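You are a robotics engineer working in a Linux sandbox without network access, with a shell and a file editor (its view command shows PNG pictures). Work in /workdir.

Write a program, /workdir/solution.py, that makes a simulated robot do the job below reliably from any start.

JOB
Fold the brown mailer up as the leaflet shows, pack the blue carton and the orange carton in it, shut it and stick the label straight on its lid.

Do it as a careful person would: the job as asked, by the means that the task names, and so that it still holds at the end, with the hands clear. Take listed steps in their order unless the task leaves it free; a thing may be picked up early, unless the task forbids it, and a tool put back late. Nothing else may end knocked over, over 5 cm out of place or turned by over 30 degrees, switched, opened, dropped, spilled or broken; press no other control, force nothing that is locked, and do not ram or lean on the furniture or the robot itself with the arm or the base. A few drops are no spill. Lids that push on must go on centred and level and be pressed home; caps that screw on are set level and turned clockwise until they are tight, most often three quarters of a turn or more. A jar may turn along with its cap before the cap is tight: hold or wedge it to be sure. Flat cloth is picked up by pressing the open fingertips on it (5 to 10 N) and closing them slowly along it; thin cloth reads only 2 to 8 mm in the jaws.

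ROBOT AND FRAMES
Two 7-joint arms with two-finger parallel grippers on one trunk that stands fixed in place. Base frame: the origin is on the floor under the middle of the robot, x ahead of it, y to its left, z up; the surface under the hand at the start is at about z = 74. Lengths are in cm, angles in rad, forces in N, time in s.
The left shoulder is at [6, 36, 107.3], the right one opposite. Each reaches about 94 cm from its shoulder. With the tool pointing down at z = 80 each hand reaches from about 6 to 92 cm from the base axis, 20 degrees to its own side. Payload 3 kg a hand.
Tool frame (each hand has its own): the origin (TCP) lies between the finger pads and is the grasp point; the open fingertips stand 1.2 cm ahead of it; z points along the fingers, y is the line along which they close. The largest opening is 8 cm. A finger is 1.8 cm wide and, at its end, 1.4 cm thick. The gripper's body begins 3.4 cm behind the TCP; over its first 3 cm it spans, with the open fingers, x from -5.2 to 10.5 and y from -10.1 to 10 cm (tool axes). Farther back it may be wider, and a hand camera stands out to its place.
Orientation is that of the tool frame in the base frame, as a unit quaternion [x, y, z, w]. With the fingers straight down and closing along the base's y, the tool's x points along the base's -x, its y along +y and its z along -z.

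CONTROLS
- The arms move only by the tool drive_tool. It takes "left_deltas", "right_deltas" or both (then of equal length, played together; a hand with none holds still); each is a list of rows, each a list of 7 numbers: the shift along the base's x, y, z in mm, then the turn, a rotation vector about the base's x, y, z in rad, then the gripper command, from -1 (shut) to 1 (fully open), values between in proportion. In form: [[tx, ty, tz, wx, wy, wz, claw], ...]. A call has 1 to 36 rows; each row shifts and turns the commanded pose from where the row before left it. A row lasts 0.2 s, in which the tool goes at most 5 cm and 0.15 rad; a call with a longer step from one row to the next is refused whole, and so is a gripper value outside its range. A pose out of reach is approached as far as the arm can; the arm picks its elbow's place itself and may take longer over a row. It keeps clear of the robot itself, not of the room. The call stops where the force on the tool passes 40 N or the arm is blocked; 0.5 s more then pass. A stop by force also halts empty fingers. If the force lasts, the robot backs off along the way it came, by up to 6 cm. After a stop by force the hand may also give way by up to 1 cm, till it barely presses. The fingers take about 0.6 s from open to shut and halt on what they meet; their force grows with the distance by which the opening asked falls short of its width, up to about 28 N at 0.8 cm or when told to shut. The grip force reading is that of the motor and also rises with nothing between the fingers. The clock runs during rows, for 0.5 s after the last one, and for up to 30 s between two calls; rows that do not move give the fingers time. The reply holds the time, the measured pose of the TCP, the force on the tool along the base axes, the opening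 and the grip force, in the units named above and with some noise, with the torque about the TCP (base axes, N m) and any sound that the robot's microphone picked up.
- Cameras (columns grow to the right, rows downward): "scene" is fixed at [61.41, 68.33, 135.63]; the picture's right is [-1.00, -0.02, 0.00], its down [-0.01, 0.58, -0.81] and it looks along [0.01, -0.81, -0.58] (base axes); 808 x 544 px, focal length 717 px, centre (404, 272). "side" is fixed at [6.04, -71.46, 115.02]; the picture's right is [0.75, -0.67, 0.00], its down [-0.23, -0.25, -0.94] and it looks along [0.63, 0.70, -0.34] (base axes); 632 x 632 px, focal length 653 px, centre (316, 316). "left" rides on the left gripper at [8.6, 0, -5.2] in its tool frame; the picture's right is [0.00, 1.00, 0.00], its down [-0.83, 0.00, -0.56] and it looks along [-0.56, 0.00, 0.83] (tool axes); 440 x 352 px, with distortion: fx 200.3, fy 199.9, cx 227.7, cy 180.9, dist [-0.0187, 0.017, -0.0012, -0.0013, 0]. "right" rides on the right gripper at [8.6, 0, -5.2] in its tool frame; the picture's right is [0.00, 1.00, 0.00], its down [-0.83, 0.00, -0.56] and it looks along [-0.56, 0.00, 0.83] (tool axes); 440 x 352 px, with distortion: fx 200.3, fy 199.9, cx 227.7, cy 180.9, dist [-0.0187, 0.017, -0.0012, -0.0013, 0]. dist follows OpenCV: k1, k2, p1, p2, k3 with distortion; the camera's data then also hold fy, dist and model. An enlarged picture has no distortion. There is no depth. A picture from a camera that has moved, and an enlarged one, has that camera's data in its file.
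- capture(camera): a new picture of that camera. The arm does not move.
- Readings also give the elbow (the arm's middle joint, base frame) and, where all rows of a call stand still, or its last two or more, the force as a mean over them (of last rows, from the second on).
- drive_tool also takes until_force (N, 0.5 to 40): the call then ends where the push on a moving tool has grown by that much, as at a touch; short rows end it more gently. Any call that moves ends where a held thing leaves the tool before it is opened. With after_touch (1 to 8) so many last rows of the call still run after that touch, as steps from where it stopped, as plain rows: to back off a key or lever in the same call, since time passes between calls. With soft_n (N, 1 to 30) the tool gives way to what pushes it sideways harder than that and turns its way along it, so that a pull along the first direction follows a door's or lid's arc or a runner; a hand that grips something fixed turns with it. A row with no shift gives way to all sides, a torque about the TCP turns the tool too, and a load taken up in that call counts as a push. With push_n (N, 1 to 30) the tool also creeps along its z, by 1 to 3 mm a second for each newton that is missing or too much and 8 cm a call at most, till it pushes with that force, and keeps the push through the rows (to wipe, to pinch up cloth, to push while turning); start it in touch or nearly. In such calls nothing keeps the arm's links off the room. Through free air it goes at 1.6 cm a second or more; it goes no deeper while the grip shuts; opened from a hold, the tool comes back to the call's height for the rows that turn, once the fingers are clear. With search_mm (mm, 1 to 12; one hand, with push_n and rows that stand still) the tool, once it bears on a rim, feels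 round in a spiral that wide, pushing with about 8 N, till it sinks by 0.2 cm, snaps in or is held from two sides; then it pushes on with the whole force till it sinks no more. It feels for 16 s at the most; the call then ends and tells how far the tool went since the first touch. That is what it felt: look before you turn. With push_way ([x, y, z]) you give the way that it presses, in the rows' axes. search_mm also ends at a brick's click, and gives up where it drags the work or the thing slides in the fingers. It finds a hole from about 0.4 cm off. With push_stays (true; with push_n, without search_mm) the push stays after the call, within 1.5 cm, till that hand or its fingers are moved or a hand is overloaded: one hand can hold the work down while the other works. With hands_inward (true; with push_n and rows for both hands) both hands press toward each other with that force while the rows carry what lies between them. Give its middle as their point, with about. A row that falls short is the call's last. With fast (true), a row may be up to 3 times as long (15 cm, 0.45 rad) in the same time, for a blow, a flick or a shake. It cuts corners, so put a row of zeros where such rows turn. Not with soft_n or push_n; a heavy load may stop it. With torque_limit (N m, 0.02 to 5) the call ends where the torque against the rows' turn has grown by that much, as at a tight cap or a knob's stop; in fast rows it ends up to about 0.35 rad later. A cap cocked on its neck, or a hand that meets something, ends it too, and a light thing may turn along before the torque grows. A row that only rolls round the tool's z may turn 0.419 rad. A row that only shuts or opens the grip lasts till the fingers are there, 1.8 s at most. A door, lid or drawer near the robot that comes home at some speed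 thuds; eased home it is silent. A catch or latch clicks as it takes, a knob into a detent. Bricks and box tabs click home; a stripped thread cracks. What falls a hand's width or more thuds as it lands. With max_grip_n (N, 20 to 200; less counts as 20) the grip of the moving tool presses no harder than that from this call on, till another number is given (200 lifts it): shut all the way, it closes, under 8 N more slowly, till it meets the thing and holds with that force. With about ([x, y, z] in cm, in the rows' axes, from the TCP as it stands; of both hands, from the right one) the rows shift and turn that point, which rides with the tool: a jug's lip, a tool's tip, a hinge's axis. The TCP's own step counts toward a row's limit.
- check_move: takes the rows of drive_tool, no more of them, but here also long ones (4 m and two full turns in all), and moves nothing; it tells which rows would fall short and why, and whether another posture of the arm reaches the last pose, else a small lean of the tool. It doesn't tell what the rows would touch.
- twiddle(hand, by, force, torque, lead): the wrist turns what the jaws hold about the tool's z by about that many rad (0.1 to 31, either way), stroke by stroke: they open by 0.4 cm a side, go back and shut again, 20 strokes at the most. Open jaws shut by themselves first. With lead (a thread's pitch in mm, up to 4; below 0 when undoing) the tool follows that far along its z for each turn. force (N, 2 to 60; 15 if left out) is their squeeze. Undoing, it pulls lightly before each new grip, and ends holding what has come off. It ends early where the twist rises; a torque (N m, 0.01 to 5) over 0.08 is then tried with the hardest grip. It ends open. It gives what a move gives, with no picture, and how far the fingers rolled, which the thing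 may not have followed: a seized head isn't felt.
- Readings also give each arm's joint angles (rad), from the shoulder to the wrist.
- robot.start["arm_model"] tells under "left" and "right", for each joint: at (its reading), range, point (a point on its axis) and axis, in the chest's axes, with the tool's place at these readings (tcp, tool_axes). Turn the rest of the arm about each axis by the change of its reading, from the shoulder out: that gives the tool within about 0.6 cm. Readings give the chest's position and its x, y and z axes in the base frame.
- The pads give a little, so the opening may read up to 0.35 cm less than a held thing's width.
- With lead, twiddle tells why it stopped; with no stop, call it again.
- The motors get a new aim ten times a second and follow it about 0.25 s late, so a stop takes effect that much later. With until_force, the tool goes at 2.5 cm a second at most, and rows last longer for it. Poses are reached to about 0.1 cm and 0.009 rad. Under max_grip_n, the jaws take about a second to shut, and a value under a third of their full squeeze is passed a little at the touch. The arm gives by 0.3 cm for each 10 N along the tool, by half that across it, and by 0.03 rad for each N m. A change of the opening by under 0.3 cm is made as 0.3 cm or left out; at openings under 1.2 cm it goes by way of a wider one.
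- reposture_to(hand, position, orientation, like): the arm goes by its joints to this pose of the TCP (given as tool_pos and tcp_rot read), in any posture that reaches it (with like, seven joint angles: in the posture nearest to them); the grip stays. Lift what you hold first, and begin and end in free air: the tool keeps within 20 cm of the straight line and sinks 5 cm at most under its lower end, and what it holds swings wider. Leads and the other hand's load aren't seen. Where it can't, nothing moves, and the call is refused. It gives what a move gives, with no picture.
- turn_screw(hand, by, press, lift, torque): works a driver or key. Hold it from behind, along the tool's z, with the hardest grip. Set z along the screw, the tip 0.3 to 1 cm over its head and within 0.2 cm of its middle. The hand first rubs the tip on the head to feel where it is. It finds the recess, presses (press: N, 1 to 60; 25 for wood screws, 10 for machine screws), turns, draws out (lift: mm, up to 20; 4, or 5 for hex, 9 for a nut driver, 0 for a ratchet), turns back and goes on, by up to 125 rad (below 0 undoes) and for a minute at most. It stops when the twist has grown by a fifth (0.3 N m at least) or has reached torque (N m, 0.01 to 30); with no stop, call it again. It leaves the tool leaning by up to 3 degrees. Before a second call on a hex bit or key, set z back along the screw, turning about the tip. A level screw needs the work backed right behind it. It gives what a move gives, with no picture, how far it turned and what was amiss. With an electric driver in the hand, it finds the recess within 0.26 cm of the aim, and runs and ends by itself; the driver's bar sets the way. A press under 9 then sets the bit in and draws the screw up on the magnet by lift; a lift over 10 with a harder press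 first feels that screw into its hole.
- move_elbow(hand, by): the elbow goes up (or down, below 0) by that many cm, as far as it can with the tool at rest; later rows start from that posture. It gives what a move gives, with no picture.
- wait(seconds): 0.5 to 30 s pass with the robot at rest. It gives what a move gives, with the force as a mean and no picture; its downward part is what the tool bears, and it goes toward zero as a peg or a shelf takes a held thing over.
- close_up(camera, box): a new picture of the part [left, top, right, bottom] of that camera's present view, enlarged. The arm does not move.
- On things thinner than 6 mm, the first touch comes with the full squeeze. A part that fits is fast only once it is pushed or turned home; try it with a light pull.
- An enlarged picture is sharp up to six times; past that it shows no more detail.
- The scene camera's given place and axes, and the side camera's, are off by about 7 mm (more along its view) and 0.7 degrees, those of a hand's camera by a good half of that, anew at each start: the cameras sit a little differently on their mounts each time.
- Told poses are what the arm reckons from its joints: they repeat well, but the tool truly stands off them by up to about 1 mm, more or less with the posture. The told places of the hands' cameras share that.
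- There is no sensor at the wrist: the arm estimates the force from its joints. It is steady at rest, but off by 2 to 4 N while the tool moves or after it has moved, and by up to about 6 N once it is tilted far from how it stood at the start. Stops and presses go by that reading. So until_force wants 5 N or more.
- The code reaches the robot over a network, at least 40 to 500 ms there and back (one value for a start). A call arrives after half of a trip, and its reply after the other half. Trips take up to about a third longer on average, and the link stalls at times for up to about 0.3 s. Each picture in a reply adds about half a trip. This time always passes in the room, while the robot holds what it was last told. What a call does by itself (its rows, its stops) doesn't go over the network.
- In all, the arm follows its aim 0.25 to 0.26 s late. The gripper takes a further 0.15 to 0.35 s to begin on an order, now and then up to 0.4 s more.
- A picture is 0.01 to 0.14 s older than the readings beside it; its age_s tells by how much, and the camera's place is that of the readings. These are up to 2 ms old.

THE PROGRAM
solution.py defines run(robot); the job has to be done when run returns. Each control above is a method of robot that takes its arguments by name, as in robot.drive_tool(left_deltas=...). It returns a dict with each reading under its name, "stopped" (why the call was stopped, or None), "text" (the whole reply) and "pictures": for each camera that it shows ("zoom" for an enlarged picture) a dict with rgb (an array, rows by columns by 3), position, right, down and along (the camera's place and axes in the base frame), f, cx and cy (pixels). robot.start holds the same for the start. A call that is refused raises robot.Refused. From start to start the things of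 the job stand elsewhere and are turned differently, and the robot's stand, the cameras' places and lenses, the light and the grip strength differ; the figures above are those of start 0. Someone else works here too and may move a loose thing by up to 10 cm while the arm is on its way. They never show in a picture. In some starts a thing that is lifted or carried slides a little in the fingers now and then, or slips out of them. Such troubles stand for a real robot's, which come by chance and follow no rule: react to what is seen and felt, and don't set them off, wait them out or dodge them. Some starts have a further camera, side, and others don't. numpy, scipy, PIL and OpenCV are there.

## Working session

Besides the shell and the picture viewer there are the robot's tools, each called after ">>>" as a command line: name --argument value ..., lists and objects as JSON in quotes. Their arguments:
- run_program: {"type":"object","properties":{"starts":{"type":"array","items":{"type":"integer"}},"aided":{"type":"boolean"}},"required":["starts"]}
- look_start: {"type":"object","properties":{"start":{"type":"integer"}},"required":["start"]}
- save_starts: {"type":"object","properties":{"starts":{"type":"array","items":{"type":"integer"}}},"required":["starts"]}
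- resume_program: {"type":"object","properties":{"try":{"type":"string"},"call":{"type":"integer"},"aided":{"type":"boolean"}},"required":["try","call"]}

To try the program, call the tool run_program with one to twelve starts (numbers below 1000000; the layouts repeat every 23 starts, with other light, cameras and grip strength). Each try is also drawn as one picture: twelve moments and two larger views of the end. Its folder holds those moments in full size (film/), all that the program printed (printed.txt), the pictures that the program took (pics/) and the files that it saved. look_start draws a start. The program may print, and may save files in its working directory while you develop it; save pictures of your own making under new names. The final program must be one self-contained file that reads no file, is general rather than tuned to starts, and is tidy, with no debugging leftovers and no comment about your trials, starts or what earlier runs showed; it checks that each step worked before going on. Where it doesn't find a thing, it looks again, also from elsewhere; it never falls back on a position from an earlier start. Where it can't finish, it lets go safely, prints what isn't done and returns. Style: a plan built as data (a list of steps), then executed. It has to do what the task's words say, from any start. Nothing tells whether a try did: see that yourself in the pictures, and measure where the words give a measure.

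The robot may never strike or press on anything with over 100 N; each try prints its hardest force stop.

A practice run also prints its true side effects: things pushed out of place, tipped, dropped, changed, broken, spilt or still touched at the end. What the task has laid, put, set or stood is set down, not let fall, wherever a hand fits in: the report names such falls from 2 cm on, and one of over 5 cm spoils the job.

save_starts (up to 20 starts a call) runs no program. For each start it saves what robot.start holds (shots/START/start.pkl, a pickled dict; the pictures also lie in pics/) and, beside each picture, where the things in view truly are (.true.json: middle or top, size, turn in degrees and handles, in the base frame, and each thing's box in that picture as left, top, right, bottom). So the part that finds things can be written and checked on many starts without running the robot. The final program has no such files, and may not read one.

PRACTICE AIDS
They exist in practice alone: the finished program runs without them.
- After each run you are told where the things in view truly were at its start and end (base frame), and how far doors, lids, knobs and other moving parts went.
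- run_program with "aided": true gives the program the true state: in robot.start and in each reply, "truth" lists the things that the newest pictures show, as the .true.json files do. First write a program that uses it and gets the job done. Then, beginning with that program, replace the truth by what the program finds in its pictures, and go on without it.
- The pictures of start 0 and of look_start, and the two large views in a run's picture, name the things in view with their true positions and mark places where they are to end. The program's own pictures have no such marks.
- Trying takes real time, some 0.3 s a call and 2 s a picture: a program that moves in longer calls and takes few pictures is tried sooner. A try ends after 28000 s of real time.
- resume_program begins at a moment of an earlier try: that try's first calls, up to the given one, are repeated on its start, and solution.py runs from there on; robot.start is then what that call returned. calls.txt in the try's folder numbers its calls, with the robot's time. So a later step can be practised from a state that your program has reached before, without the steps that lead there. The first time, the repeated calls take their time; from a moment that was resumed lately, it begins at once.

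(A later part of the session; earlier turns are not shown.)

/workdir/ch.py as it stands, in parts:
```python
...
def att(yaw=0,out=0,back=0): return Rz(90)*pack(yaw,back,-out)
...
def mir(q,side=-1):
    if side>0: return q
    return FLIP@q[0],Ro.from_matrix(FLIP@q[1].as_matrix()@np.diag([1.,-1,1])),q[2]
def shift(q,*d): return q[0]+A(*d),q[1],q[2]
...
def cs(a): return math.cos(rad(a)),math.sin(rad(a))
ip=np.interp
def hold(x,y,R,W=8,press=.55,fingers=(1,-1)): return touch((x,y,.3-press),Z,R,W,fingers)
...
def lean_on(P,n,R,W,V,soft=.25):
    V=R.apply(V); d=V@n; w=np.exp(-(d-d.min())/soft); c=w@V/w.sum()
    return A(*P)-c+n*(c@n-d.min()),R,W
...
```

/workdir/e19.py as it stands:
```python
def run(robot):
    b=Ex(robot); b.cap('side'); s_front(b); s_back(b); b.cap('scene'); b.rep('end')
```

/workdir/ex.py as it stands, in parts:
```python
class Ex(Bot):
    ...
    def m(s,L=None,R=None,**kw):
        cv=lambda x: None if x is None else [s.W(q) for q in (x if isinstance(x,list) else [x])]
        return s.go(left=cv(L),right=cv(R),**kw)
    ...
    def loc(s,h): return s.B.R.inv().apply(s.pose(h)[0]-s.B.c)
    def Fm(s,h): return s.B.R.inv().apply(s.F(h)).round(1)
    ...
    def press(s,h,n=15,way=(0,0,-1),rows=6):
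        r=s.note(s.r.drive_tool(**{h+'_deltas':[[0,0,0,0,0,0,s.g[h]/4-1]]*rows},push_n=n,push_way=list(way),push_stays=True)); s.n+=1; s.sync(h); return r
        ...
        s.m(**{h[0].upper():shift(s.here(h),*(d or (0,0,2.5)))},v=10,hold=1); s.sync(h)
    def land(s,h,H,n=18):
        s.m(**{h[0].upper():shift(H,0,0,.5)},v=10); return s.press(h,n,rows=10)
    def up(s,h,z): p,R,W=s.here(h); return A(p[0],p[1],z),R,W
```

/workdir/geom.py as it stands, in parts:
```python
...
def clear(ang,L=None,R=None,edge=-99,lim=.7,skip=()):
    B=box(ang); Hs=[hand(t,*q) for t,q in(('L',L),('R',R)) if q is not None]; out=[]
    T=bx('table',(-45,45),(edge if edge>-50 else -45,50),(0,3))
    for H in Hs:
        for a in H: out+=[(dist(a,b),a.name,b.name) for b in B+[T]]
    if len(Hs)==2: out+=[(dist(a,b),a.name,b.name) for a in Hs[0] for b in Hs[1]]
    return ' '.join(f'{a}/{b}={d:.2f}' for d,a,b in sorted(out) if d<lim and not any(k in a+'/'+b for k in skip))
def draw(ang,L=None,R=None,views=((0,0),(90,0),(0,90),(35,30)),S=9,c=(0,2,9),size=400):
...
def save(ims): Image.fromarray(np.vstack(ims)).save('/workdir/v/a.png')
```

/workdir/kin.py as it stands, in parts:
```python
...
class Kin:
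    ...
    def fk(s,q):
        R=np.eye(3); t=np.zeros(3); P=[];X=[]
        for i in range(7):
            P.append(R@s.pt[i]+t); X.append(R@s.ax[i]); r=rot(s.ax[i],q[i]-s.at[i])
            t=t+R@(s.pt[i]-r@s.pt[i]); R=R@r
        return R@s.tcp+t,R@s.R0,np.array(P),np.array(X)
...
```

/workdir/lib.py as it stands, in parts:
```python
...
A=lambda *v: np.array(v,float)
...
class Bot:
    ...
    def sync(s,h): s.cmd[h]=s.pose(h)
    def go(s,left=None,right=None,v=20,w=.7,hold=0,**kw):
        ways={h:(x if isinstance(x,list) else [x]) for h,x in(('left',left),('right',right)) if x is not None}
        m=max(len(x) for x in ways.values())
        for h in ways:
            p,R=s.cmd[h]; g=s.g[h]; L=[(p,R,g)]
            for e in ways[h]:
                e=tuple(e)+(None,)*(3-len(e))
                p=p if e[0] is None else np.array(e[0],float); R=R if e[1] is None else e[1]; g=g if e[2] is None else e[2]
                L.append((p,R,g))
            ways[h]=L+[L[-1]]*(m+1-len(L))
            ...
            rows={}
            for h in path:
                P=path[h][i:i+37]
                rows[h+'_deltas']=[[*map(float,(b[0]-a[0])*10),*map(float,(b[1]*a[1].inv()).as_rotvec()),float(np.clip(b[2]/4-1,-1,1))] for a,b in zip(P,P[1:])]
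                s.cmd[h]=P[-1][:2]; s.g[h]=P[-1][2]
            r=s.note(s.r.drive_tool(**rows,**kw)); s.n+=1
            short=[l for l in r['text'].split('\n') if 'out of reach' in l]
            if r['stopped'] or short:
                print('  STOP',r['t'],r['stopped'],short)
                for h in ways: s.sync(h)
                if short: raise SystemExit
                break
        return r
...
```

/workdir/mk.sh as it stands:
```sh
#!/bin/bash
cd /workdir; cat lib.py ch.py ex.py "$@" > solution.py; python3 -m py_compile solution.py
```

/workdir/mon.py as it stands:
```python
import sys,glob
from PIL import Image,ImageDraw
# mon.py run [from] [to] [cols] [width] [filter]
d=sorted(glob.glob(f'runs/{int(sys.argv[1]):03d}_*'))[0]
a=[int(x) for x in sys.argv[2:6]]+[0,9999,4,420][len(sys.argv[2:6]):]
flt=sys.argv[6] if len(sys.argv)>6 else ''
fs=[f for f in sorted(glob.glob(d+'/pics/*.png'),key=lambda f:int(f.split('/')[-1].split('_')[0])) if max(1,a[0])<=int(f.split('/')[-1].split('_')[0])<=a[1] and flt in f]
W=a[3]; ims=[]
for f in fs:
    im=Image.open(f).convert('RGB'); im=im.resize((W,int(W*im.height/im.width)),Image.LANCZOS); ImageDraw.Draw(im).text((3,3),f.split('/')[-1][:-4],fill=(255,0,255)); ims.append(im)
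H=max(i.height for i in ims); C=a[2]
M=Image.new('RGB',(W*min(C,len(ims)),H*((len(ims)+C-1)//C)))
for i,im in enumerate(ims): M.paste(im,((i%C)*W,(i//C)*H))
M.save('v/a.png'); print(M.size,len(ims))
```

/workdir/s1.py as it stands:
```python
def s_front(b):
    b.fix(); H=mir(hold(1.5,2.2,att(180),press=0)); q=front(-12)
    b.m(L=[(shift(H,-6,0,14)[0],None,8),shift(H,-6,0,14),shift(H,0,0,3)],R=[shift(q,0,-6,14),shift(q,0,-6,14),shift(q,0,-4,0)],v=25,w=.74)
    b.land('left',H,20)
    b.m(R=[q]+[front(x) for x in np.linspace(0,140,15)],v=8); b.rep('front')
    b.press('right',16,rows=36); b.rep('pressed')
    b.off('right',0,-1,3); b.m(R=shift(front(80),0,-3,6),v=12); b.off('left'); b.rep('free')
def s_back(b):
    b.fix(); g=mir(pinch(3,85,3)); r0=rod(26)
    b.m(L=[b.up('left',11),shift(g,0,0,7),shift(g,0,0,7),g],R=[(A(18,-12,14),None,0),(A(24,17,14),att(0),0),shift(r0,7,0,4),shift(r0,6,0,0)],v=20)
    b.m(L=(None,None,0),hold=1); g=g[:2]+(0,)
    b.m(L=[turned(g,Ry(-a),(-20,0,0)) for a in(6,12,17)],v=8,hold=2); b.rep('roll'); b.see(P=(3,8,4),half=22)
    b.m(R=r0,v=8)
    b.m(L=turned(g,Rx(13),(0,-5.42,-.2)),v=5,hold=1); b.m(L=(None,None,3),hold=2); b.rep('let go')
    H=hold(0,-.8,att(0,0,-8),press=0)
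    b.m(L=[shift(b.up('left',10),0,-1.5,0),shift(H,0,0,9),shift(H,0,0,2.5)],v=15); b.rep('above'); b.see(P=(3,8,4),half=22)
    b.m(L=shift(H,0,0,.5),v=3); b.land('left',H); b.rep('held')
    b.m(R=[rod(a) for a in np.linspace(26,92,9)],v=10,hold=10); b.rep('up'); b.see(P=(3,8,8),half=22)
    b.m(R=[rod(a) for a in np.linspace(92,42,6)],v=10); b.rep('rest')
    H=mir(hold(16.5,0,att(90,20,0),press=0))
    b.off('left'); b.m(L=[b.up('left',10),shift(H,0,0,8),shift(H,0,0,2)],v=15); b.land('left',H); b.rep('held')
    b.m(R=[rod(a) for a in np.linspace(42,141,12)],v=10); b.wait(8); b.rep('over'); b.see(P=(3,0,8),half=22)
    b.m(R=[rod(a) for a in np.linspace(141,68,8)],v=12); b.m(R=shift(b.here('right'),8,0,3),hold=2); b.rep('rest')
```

>>> resume_program --try "038_start2" --call 10 --aided true

```text
start 2: the program ran to its end; ended at 29 s after 6 calls; force stops 1, the hardest at 40 N; side effects: pk mailer is still touched; pk mailer front is still touched; picture: runs/039_start2/film.png
truly, at the start (base frame, cm): brown mailer middle [58.9, -1.4, 74.1], turned -84.0 degrees; blue carton middle [77.7, -18.1, 75.1], turned 65.0 degrees; brown mailer inside top [59.3, -1.3, 74.3], turned -84.0 degrees; orange carton middle [58.6, -36.2, 75.1], turned 85.0 degrees; label middle [63.8, 31.1, 81.5], turned -115.0 degrees; brown mailer right front ear middle [52.2, -13.0, 74.1], turned to -0.0 degrees (shut 90.0, open 0.0); brown mailer right inner wall middle [60.7, -18.7, 74.1], turned to 0.0 degrees (shut 90.0, open 0.0); brown mailer right wall top middle [60.4, -15.8, 74.1], turned to 0.0 degrees (shut 90.0, open 0.0); brown mailer right outer wall middle [60.1, -12.8, 74.1], turned to -0.0 degrees (shut 90.0, open 0.0); label feeder middle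 [67.9, 29.1, 77.7], turned -115.0 degrees; brown mailer front wall middle [50.9, -2.2, 74.1], turned to 0.0 degrees (shut 90.0, open 0.0); brown mailer right back ear middle [67.9, -11.3, 74.1], turned to 0.0 degrees (shut 90.0, open 0.0); brown mailer left inner wall middle [57.0, 15.9, 74.1], turned to 0.0 degrees (shut 90.0, open 0.0); brown mailer back wall middle [66.9, -0.5, 74.1], turned to -0.0 degrees (shut 90.0, open 0.0); brown mailer left wall top middle [57.3, 13.0, 74.1], turned to 0.0 degrees (shut 90.0, open 0.0); brown mailer left back ear middle [65.6, 10.3, 74.1], turned to 0.0 degrees (shut 90.0, open 0.0)
truly, at the end (base frame, cm): brown mailer middle [49.9, -2.3, 74.7], turned -83.0 degrees; blue carton middle [77.7, -18.1, 75.1], turned 65.0 degrees; brown mailer inside top [50.3, -2.2, 74.9], turned -83.0 degrees; orange carton middle [58.6, -36.2, 75.1], turned 85.0 degrees; label middle [63.8, 31.1, 81.5], turned -115.0 degrees; brown mailer front wall middle [42.2, -3.1, 76.6], turned to 21.6 degrees (shut 90.0, open 0.0); brown mailer back wall middle [57.8, -1.3, 74.2], turned to 6.3 degrees (shut 90.0, open 0.0); brown mailer right front ear middle [43.6, -13.9, 76.5], turned to 0.1 degrees (shut 90.0, open 0.0); brown mailer left outer wall middle [48.5, 9.2, 74.8], turned to 0.7 degrees (shut 90.0, open 0.0); brown mailer left back ear middle [56.4, 9.4, 74.2], turned to 0.1 degrees (shut 90.0, open 0.0); brown mailer right outer wall middle [51.2, -13.7, 74.8], turned to 0.5 degrees (shut 90.0, open 0.0); brown mailer left wall top middle [48.2, 12.1, 74.8], turned to -0.0 degrees (shut 90.0, open 0.0); brown mailer left front ear middle [41.1, 7.6, 76.5], turned to 0.1 degrees (shut 90.0, open 0.0); brown mailer right back ear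 middle [58.9, -12.1, 74.2], turned to 0.1 degrees (shut 90.0, open 0.0); brown mailer lid middle [65.7, -0.4, 74.2], turned to 0.1 degrees (shut 90.0, open 0.0); brown mailer right wall top middle [51.5, -16.6, 74.8], turned to -0.0 degrees (shut 90.0, open 0.0)
truly, parts that move: brown mailer right front ear turns from 90 (shut) to 0 (open) degrees: -0 at the start, -0 to 0.1 on the way, 0.1 at the end; brown mailer right inner wall turns from 90 (shut) to 0 (open) degrees: 0 at the start, 0 to 0 on the way, 0 at the end; brown mailer right wall top turns from 90 (shut) to 0 (open) degrees: 0 at the start, 0 to 0 on the way, -0 at the end; brown mailer right outer wall turns from 90 (shut) to 0 (open) degrees: -0 at the start, -0 to 0.5 on the way, 0.5 at the end; brown mailer front wall turns from 90 (shut) to 0 (open) degrees: 0 at the start, 0 to 21.6 on the way, 21.6 at the end; brown mailer right back ear turns from 90 (shut) to 0 (open) degrees: 0 at the start, 0 to 0.1 on the way, 0.1 at the end; brown mailer left inner wall turns from 90 (shut) to 0 (open) degrees: 0 at the start, 0 to 0 on the way, 0 at the end; brown mailer back wall turns from 90 (shut) to 0 (open) degrees: -0 at the start, -0 to 6.9 on the way, 6.3 at the end
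[0.651, 0.642, 0.023, 2.051, -0.042, 0.442, -2.327] [1.688, 0.709, -0.929, 2.632, -0.651, -0.34, 1.531]
(0, 0, 3) right hand would fall short: row 1, 2, 3 (row 1: the arm would meet the other arm; short by 1.0 cm and 0.0 rad; no clear posture reaches the last pose
(0, 3, 0) right hand would fall short: row 1, 2, 3 (row 1: the arm would meet the other arm; short by 1.0 cm and 0.0 rad; no clear posture reaches the last pose
(0, -3, 0) every row is in reach
(3, 0, 0) every row is in reach
(-3, 0, 0) right hand would fall short: row 1, 2, 3 (row 1: the arm would meet the other arm; short by 1.0 cm and 0.0 rad; no clear posture reaches the last pose
(0, 0, -3) every row is in reach
```

```bash
cd /workdir && cat > t3.py <<'EOF'
from kin import *
np.set_printoptions(precision=1,suppress=True,linewidth=200)
for h,q in (('left',[0.651, 0.642, 0.023, 2.051, -0.042, 0.442, -2.327]),('right',[1.688, 0.709, -0.929, 2.632, -0.651, -0.34, 1.531])):
    p,R,P,X=Kin(h).fk(np.array(q)); print(h,p); print(np.c_[P,X*10])
EOF
python3 t3.py
```

```text
left [51.7 -0.6 76. ]
[[  6.   36.  107.3   0.    0.  -10. ]
 [  6.   36.  107.3   6.1   8.    0. ]
 [ 21.1  24.6 132.6  -4.8   3.6  -8. ]
 [ 26.2  20.4 127.7   6.2   7.8  -0.1]
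 [ 44.8   5.1  96.6  -3.3   2.8   9. ]
 [ 44.8   5.1  96.6   6.5   7.6   0. ]
 [ 51.6  -0.6  86.   -0.1   0.   10. ]]
right [39.6 -6.5 77. ]
[[  6.  -36.  107.3   0.    0.   10. ]
 [  6.  -36.  107.3  -9.9  -1.2   0. ]
 [  3.6 -15.5 131.3  -0.8   6.5   7.6]
 [  9.7 -11.1 128.1  -6.7   5.3  -5.2]
 [ 31.2 -16.   95.6   4.3  -3.   -8.5]
 [ 31.2 -16.   95.6  -9.   -0.5  -4.3]
 [ 35.3  -6.8  86.    4.3   0.4  -9. ]]
```

```bash
cd /workdir
python3 - <<'EOF'
s=open('/workdir/ex.py').read()
s=s.replace("""    def land(s,h,H,n=18):
        s.m(**{h[0].upper():shift(H,0,0,.5)},v=10); return s.press(h,n,rows=10)
""","""    def land(s,h,H,n=16,frm=.6):
        k=h[0].upper(); s.m(**{k:shift(H,0,0,frm)},v=8); r=s.m(**{k:shift(H,0,0,-.6)},v=1,until_force=6,quiet=True); z=s.loc(h)[2]-H[0][2]
        r=s.press(h,n,rows=5); print(f'   land dz={z:.2f}',s.Fm(h),r['stopped']); return r
""")
open('/workdir/ex.py','w').write(s)
s=open('/workdir/lib.py').read()
s=s.replace("hold=0,**kw):\n        ways","hold=0,quiet=False,**kw):\n        ways").replace("                print('  STOP'","                if short or not quiet: print('  STOP'")
open('/workdir/lib.py','w').write(s)
s=open('/workdir/s1.py').read()
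s=s.replace("hold(1.5,2.2,att(180),press=0)","hold(1.5,1.5,att(180,0,26),press=0)").replace("b.m(L=shift(H,0,0,.5),v=3); b.land('left',H)","b.land('left',H,frm=2)")
open('/workdir/s1.py','w').write(s)
EOF
./mk.sh s1.py e19.py
```

```text
(no output)
```

>>> resume_program --try "015_start2" --call 4 --aided true

```text
start 2: the program ran to its end; ended at 111 s after 38 calls; force stops 0; side effects: pk mailer left inner is still touched; picture: runs/040_start2/film.png
truly, at the start (base frame, cm): brown mailer middle [58.9, -1.4, 74.1], turned -84.0 degrees; blue carton middle [77.7, -18.1, 75.1], turned 65.0 degrees; brown mailer inside top [59.3, -1.3, 74.3], turned -84.0 degrees; orange carton middle [58.6, -36.2, 75.1], turned 85.0 degrees; label middle [63.8, 31.1, 81.5], turned -115.0 degrees; brown mailer right front ear middle [52.2, -13.0, 74.1], turned to -0.0 degrees (shut 90.0, open 0.0); brown mailer right inner wall middle [60.7, -18.7, 74.1], turned to 0.0 degrees (shut 90.0, open 0.0); brown mailer right wall top middle [60.4, -15.8, 74.1], turned to 0.0 degrees (shut 90.0, open 0.0); brown mailer right outer wall middle [60.1, -12.8, 74.1], turned to -0.0 degrees (shut 90.0, open 0.0); label feeder middle [67.9, 29.1, 77.7], turned -115.0 degrees; brown mailer front wall middle [50.9, -2.2, 74.1], turned to 0.0 degrees (shut 90.0, open 0.0); brown mailer right back ear middle [67.9, -11.3, 74.1], turned to 0.0 degrees (shut 90.0, open 0.0); brown mailer left inner wall middle [57.0, 15.9, 74.1], turned to 0.0 degrees (shut 90.0, open 0.0); brown mailer back wall middle [66.9, -0.5, 74.1], turned to -0.0 degrees (shut 90.0, open 0.0); brown mailer left wall top middle [57.3, 13.0, 74.1], turned to 0.0 degrees (shut 90.0, open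 0.0); brown mailer left back ear middle [65.6, 10.3, 74.1], turned to 0.0 degrees (shut 90.0, open 0.0)
truly, at the end (base frame, cm): brown mailer middle [49.2, -2.2, 74.2], turned -84.0 degrees; blue carton middle [77.7, -18.1, 75.1], turned 65.0 degrees; brown mailer inside top [49.6, -2.1, 74.3], turned -84.0 degrees; orange carton middle [58.6, -36.2, 75.1], turned 85.0 degrees; label middle [63.8, 31.1, 81.5], turned -115.0 degrees; brown mailer left inner wall middle [47.3, 15.1, 74.1], turned to 0.6 degrees (shut 90.0, open 0.0); brown mailer left wall top middle [47.6, 12.2, 74.1], turned to -0.5 degrees (shut 90.0, open 0.0); brown mailer left outer wall middle [47.9, 9.2, 74.1], turned to -0.0 degrees (shut 90.0, open 0.0); brown mailer left back ear middle [53.9, 9.2, 76.6], turned to -1.2 degrees (shut 90.0, open 0.0); brown mailer left front ear middle [42.0, 7.9, 76.6], turned to -7.4 degrees (shut 90.0, open 0.0); brown mailer right lid wing middle [57.2, -10.9, 84.7], turned to 10.6 degrees (shut 90.0, open 0.0); brown mailer left lid wing middle [55.5, 8.2, 84.6], turned to -1.2 degrees (shut 90.0, open 0.0); brown mailer right back ear middle [56.3, -12.3, 76.6], turned to -1.4 degrees (shut 90.0, open 0.0); brown mailer back wall middle [55.1, -1.5, 76.8], turned to 78.4 degrees (shut 90.0, open 0.0); brown mailer front wall middle [43.5, -2.8, 76.8], turned to 84.1 degrees (shut 90.0, open 0.0); brown mailer right inner wall middle [51.1, -19.5, 74.3], turned to -0.0 degrees (shut 90.0, open 0.0)
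truly, parts that move: brown mailer right front ear turns from 90 (shut) to 0 (open) degrees: -0 at the start, -21.4 to 0.1 on the way, -7.4 at the end; brown mailer right inner wall turns from 90 (shut) to 0 (open) degrees: 0 at the start, 0 to 0 on the way, -0 at the end; brown mailer right wall top turns from 90 (shut) to 0 (open) degrees: 0 at the start, 0 to 0 on the way, -0 at the end; brown mailer right outer wall turns from 90 (shut) to 0 (open) degrees: -0 at the start, -0.5 to -0 on the way, -0.5 at the end; brown mailer front wall turns from 90 (shut) to 0 (open) degrees: 0 at the start, 0 to 144 on the way, 84.1 at the end; brown mailer right back ear turns from 90 (shut) to 0 (open) degrees: 0 at the start, -1.7 to 0.1 on the way, -1.4 at the end; brown mailer left inner wall turns from 90 (shut) to 0 (open) degrees: 0 at the start, 0 to 1.4 on the way, 0.6 at the end; brown mailer back wall turns from 90 (shut) to 0 (open) degrees: -0 at the start, -0 to 84.2 on the way, 78.4 at the end
   land dz=0.04 [-6.3 -7.6 18.2] None
#7 front | fw=134 | L[-4.9 -5.8 20.6] R[ 1.2 -7.2  1.5] d=0.01,0.10,0.0 tilt=0
#8 pressed | fw=144 lfe=-21 rfe=-21 | L[-4.7 -5.1 19.8] R[ 2.9 -3.2 14.4] d=0.02,0.20,0.0 tilt=0
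#11 free | fw=84 lfe=-7 rfe=-7 | L[-1.3 -0.3 -2.3] R[ 1.3 -0.   1.1] d=0.02,0.20,0.0 tilt=0
#14 roll | fw=79 lfe=-7 low=4 lwt=2 rfe=-7 | L[-0.3  0.2  0.1] R[-2.4  0.7  0.6] d=-0.71,-0.03,0.0 tilt=18
#19 let go | fw=84 lfe=-7 rfe=-7 rlw=2 | L[-1.1  1.2  0.8] R[-1.   0.8  2.1] d=-0.13,-0.29,0.0 tilt=12
#20 above | fw=84 lfe=-7 rfe=-7 rlw=2 | L[ 0.9  0.1 -1.1] R[-1.8  0.6  2.1] d=-0.24,-0.38,1.0 tilt=12
   land dz=0.71 [-2.   1.1 10. ] None
#24 held | bw=14 fw=84 lfe=-7 l=7 rfe=-7 rlw=17 | L[-2.   1.1 10. ] R[-1.2 -0.1 -0.1] d=-0.22,-0.18,1.0 tilt=0
#25 up | bw=84 fw=84 lfe=-7 l=8 rfe=-7 rlw=11 | L[-3.   0.4 16.4] R[-1.   1.8  1.8] d=-0.22,-0.18,1.0 tilt=0
#27 rest | bw=41 fw=84 lfe=-7 rfe=-7 rlw=6 | L[-2.8  0.4 16.4] R[-0.9 -0.   1.5] d=-0.22,-0.18,1.0 tilt=0
   land dz=0.03 [-2.3 -2.6 14.1] None
#32 held | bw=41 fw=84? lfe=-7 rfe=-7? rlw=6 | L[-2.3 -2.6 14.1] R[-1.2  0.6  1. ] d=-0.22,-0.18,1.0 tilt=0
#34 over | bw=41? fw=84? lbe=-3 lfe=-7 low=2 rbe=-2 rfe=-7 rlw=23 | L[-2.2 -2.9 16.4] R[-0.4  4.5  1.7] d=-0.15,-0.49,0.0 tilt=4
#37 rest | bw=78 fw=84 lfe=-7 rfe=-7? rlw=11 | L[-2.1 -2.6 16.3] R[-1.5 -0.1  0.6] d=-0.14,-0.39,0.0 tilt=0
#38 end | bw=78 fw=84 lfe=-7 rfe=-7? rlw=11 | L[-2.1 -2.6 16.3] R[-1.5 -0.1  0.6] d=-0.14,-0.39,0.0 tilt=0
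```

```bash
cd /workdir && python3 mon.py 40 0 999 3 440 zoom
```

```text
(1320, 880) 4
```

View /workdir/v/a.png

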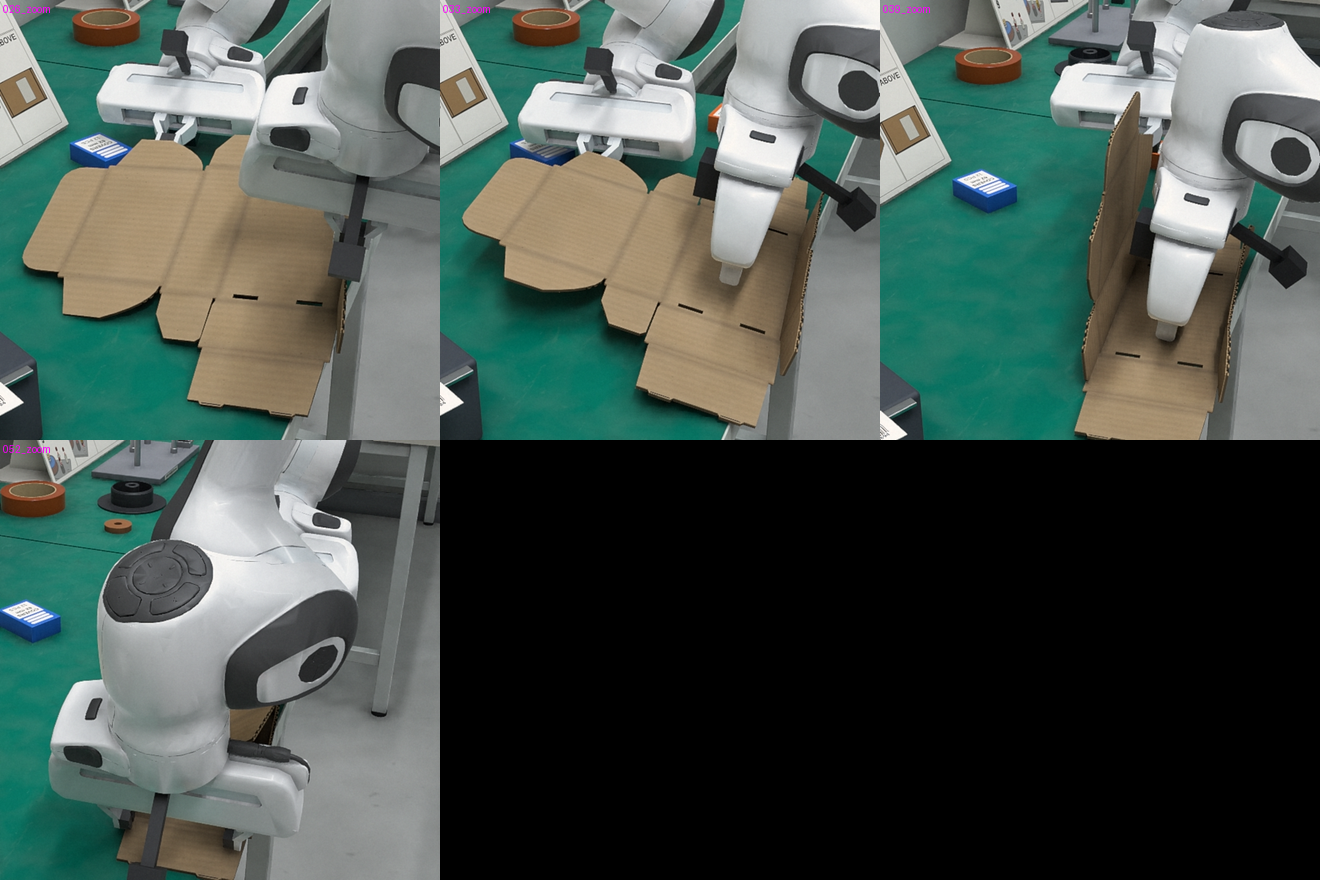

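```bash
cd /workdir
tail -2 runs/040_start2/calls.txt
cat >> ch.py <<'EOF'
TIP=np.array([(x,y,z) for x in(.9,-.9) for y in(1.35,-1.35) for z in(1.2,-.2)])
def earwall(f,rest): return ip(f,[0,25,75,105,150],[rest,92,92,rest,rest-7])
def ear(f,t,rest):
    """closed fingers sweep the ear (t=-1 front, +1 back) to f degrees"""
    cw,sw=cs(earwall(f,rest)); e=A(0,t*cw,sw); inw=A(0,-t*sw,cw); c,s=cs(f); d=c*X+s*inw; n=s*X-c*inw
    if t<0: R=att(0,8,-5); z=ip(f,[70,130],[2.2,1.4])
    else: R=att(ip(f,[0,70,120],[10,20,0]),ip(f,[0,80,120],[12,12,5]),-ip(f,[0,30,100],[25,25,8])); z=ip(f,[0,70,130],[2.3,2.3,1.4])
    p,R,W=lean_on(A(8.55,t*5.42,.15)+(z+.6)*e+3.6*d+.15*n,n,R,0,TIP,.6); p[2]=z+1.2
    return p,R,W
EOF
cat > t1.py <<'EOF'
exec(open('lib.py').read()); exec(open('ch.py').read()); from geom import clear,draw,save
L=mir(hold(16.5,0,att(90,20,0),press=0)); ims=[]
for f in (-20,0,30,60,90,120,150): print(f,ear(f,-1,84)[0],clear(dict(fw=earwall(f,84),bw=78,rlw=11,rfe=max(f,-7)),L,ear(f,-1,84),-8,skip=('Ltip',),lim=1.2))
for f in (-20,0,15,30,45,60,75,90,120,150): print(f,ear(f,1,78)[0],clear(dict(fw=84,bw=earwall(f,78),l=2,rlw=11,rfe=88,rbe=max(f,0)),L,ear(f,1,78),-8,skip=('Ltip',),lim=1.2))
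for f in (0,45): ims+=[draw(dict(fw=84,bw=earwall(f,78),rlw=11,rfe=88,rbe=f),L,ear(f,1,78))]
save(ims)
EOF
python3 t1.py
```

```text
41 110.3 s drive_tool
42 110.7 s capture
-20 [10.99 -8.2   3.4 ] Rshin-/rfe=0.81 Rtip-/rfe=0.83 Rroot+/rfe=0.90 Rtip+/rfe=0.94 Rshin+/rfe=0.98 Rroot-/rfe=1.07
0 [12.24 -6.82  3.4 ] Rshin+/rfe=-0.08 Rtip+/rfe=-0.02 Rtip-/rfe=-0.00 Rshin-/rfe=0.06 Rroot+/rfe=0.91
30 [13.06 -4.77  3.4 ] Rtip+/rfe=0.00 Rshin+/rfe=0.19 Rtip-/rfe=0.66 Rshin-/rfe=0.88 Rroot+/rfe=0.93
60 [12.12 -3.05  3.4 ] Rtip+/rfe=0.00 Rshin+/rfe=0.17 Rroot+/rfe=0.83 Rtip-/rfe=0.87
90 [10.21 -1.95  3.13] Rshin+/rfe=-0.29 Rtip+/rfe=-0.00 Rroot+/rfe=0.36
120 [ 8.51 -1.9   2.73] Rshin+/rfe=-0.22 Rtip+/rfe=-0.04 Rroot+/rfe=0.18 Rbody/rfe=0.72 Rtip-/rfe=0.79 Rtip-/base=0.98 Rtip-/row=0.98 Rtip+/base=1.17 Rtip+/row=1.17
150 [ 6.83 -2.98  2.6 ] Rtip+/rfe=-0.11 Rshin+/rfe=0.04 Rroot+/rfe=0.33 Rtip-/rfe=0.53 Rbody/rfe=0.65 Rtip-/base=0.85 Rtip-/row=0.90 Rtip+/base=1.04 Rtip-/table=1.15 Rshin-/rfe=1.20
-20 [11.31  8.3   3.5 ] Rbody/rlw=-1.67 Rbody/l=-0.54 Rshin+/rbe=-0.32 Rroot+/rlw=-0.12 Rblk/rlw=-0.11 Rroot+/rbe=0.18 Rshin+/rlw=0.31 Rshin-/rbe=0.57 Rtip+/rbe=0.61 Rroot-/rbe=0.65 Rroot+/bw=0.73 Rshin+/bw=0.79 Rtip-/rbe=0.88 Rwrist/rlw=0.95 Rbody/rbe=0.95
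0 [12.68  7.36  3.5 ] Rbody/rlw=-0.60 Rshin+/rbe=-0.29 Rtip+/rbe=-0.15 Rtip-/rbe=-0.00 Rshin-/rbe=0.14 Rblk/rlw=0.20 Rroot+/rlw=0.38 Rshin+/rlw=0.52 Rbody/l=0.54 Rroot+/rbe=0.70
15 [13.13  6.04  3.5 ] Rbody/rlw=-0.30 Rshin+/rbe=-0.27 Rtip+/rbe=-0.13 Rtip-/rbe=0.32 Rblk/rlw=0.47 Rroot+/rlw=0.64 Rshin-/rbe=0.66 Rroot+/rbe=0.70 Rshin+/rlw=0.71 Rbody/l=0.81
30 [13.03  4.74  3.5 ] Rshin+/rbe=-0.25 Rtip+/rbe=-0.09 Rbody/rlw=0.20 Rblk/rlw=0.26 Rtip-/rbe=0.63 Rroot+/rlw=0.93 Rshin-/rbe=0.95 Rroot+/rbe=1.03 Rshin+/rlw=1.08
45 [12.58  3.78  3.5 ] Rblk/rlw=-0.38 Rshin+/rbe=-0.14 Rtip+/rbe=-0.03 Rbody/rlw=0.62 Rtip-/rbe=0.90 Rshin-/rbe=1.08
60 [11.91  2.9   3.5 ] Rblk/rlw=-1.07 Rtip+/rbe=0.00 Rshin+/rbe=0.06 Rbody/rlw=0.93 Rtip-/rbe=1.12
75 [11.14  2.16  3.42] Rblk/rlw=-1.04 Rtip+/rbe=0.00 Rshin+/rbe=0.07 Rbody/rlw=0.85 Rwrist/rlw=1.16 Rshin+/rfe=1.18 Rroot+/rfe=1.19
90 [10.39  2.    3.2 ] Rblk/rlw=-0.71 Rtip+/rbe=0.00 Rshin+/rbe=0.00 Rroot+/rbe=0.91 Rwrist/rlw=0.93 Rblk/l=1.00
120 [8.52 2.07 2.75] Rtip+/rbe=-0.10 Rblk/rlw=-0.08 Rshin+/rbe=-0.03 Rroot+/rbe=0.41 Rblk/l=0.42 Rtip-/rbe=0.90 Rtip-/base=1.02 Rtip-/row=1.02 Rbody/rbe=1.13 Rtip+/base=1.14 Rtip+/row=1.14
150 [6.84 3.06 2.6 ] Rtip+/rbe=-0.13 Rblk/rlw=-0.10 Rblk/l=0.12 Rtip-/rbe=0.40 Rshin+/rbe=0.49 Rroot+/rbe=0.75 Rcam/fw=0.80 Rtip-/base=0.87 Rtip-/row=0.87 Rcam/rfe=0.99 Rtip+/base=0.99 Rtip-/bw=1.16 Rtip-/table=1.17
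```

```bash
cd /workdir && python3 - <<'EOF'
s=open('/workdir/ch.py').read()
s=s.replace("R=att(ip(f,[0,70,120],[10,20,0]),ip(f,[0,80,120],[12,12,5]),-ip(f,[0,30,100],[25,25,8])); z=ip(f,[0,70,130],[2.3,2.3,1.4])","R=att(ip(f,[0,70,120],[10,10,0]),ip(f,[0,80,120],[15,15,5]),-ip(f,[0,30,100,150],[38,32,24,20])); z=ip(f,[0,70,130],[2.9,2.5,1.6])")
s=s.replace("p[2]=z+1.2","p[2]=z-1.2*R.apply(Z)[2]")
open('/workdir/ch.py','w').write(s)
EOF
sed -i "s/skip=('Ltip',),lim=1.2/skip=('Ltip','+\/r','-\/r'),lim=1.0/" t1.py; python3 t1.py
```

```text
-20 [10.99 -8.2   3.38] 
0 [12.24 -6.82  3.38] 
30 [13.06 -4.77  3.38] 
60 [12.12 -3.05  3.38] 
90 [10.21 -1.95  3.12] 
120 [ 8.51 -1.9   2.72] Rbody/rfe=0.70 Rtip-/base=0.97
150 [ 6.83 -2.98  2.58] Rbody/rfe=0.64 Rtip-/base=0.83
-20 [11.38  8.3   3.81] Rblk/rlw=-0.75 Rbody/rlw=-0.70 Rbody/l=0.46 Rcam/riw=0.58 Rcam/row=0.58 Rcam/rwt=0.58 Rcam/table=0.88 Rroot+/bw=0.89 Rshin+/bw=0.95
0 [12.74  7.4   3.81] Rblk/rlw=0.26 Rbody/rlw=0.29 Rcam/riw=0.58 Rcam/rwt=0.64 Rcam/row=0.72 Rcam/table=0.88
15 [13.16  6.    3.76] Rbody/rlw=0.36 Rblk/rlw=0.72
30 [13.1   4.65  3.71] Rbody/rlw=0.52 Rblk/rlw=0.69
45 [12.69  3.68  3.64] Rblk/rlw=0.13
60 [12.    2.78  3.57] Rblk/rlw=-0.55
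75 [11.24  2.09  3.46] Rblk/rlw=-0.49
90 [10.32  1.92  3.26] Rblk/rlw=0.33
120 [8.55 2.02 2.86] Rtip-/base=0.99
150 [6.85 3.   2.72] Rcam/fw=0.28 Rcam/rfe=0.46 Rtip-/base=0.88 Rarm/fw=0.99 Rtip+/base=0.99
```

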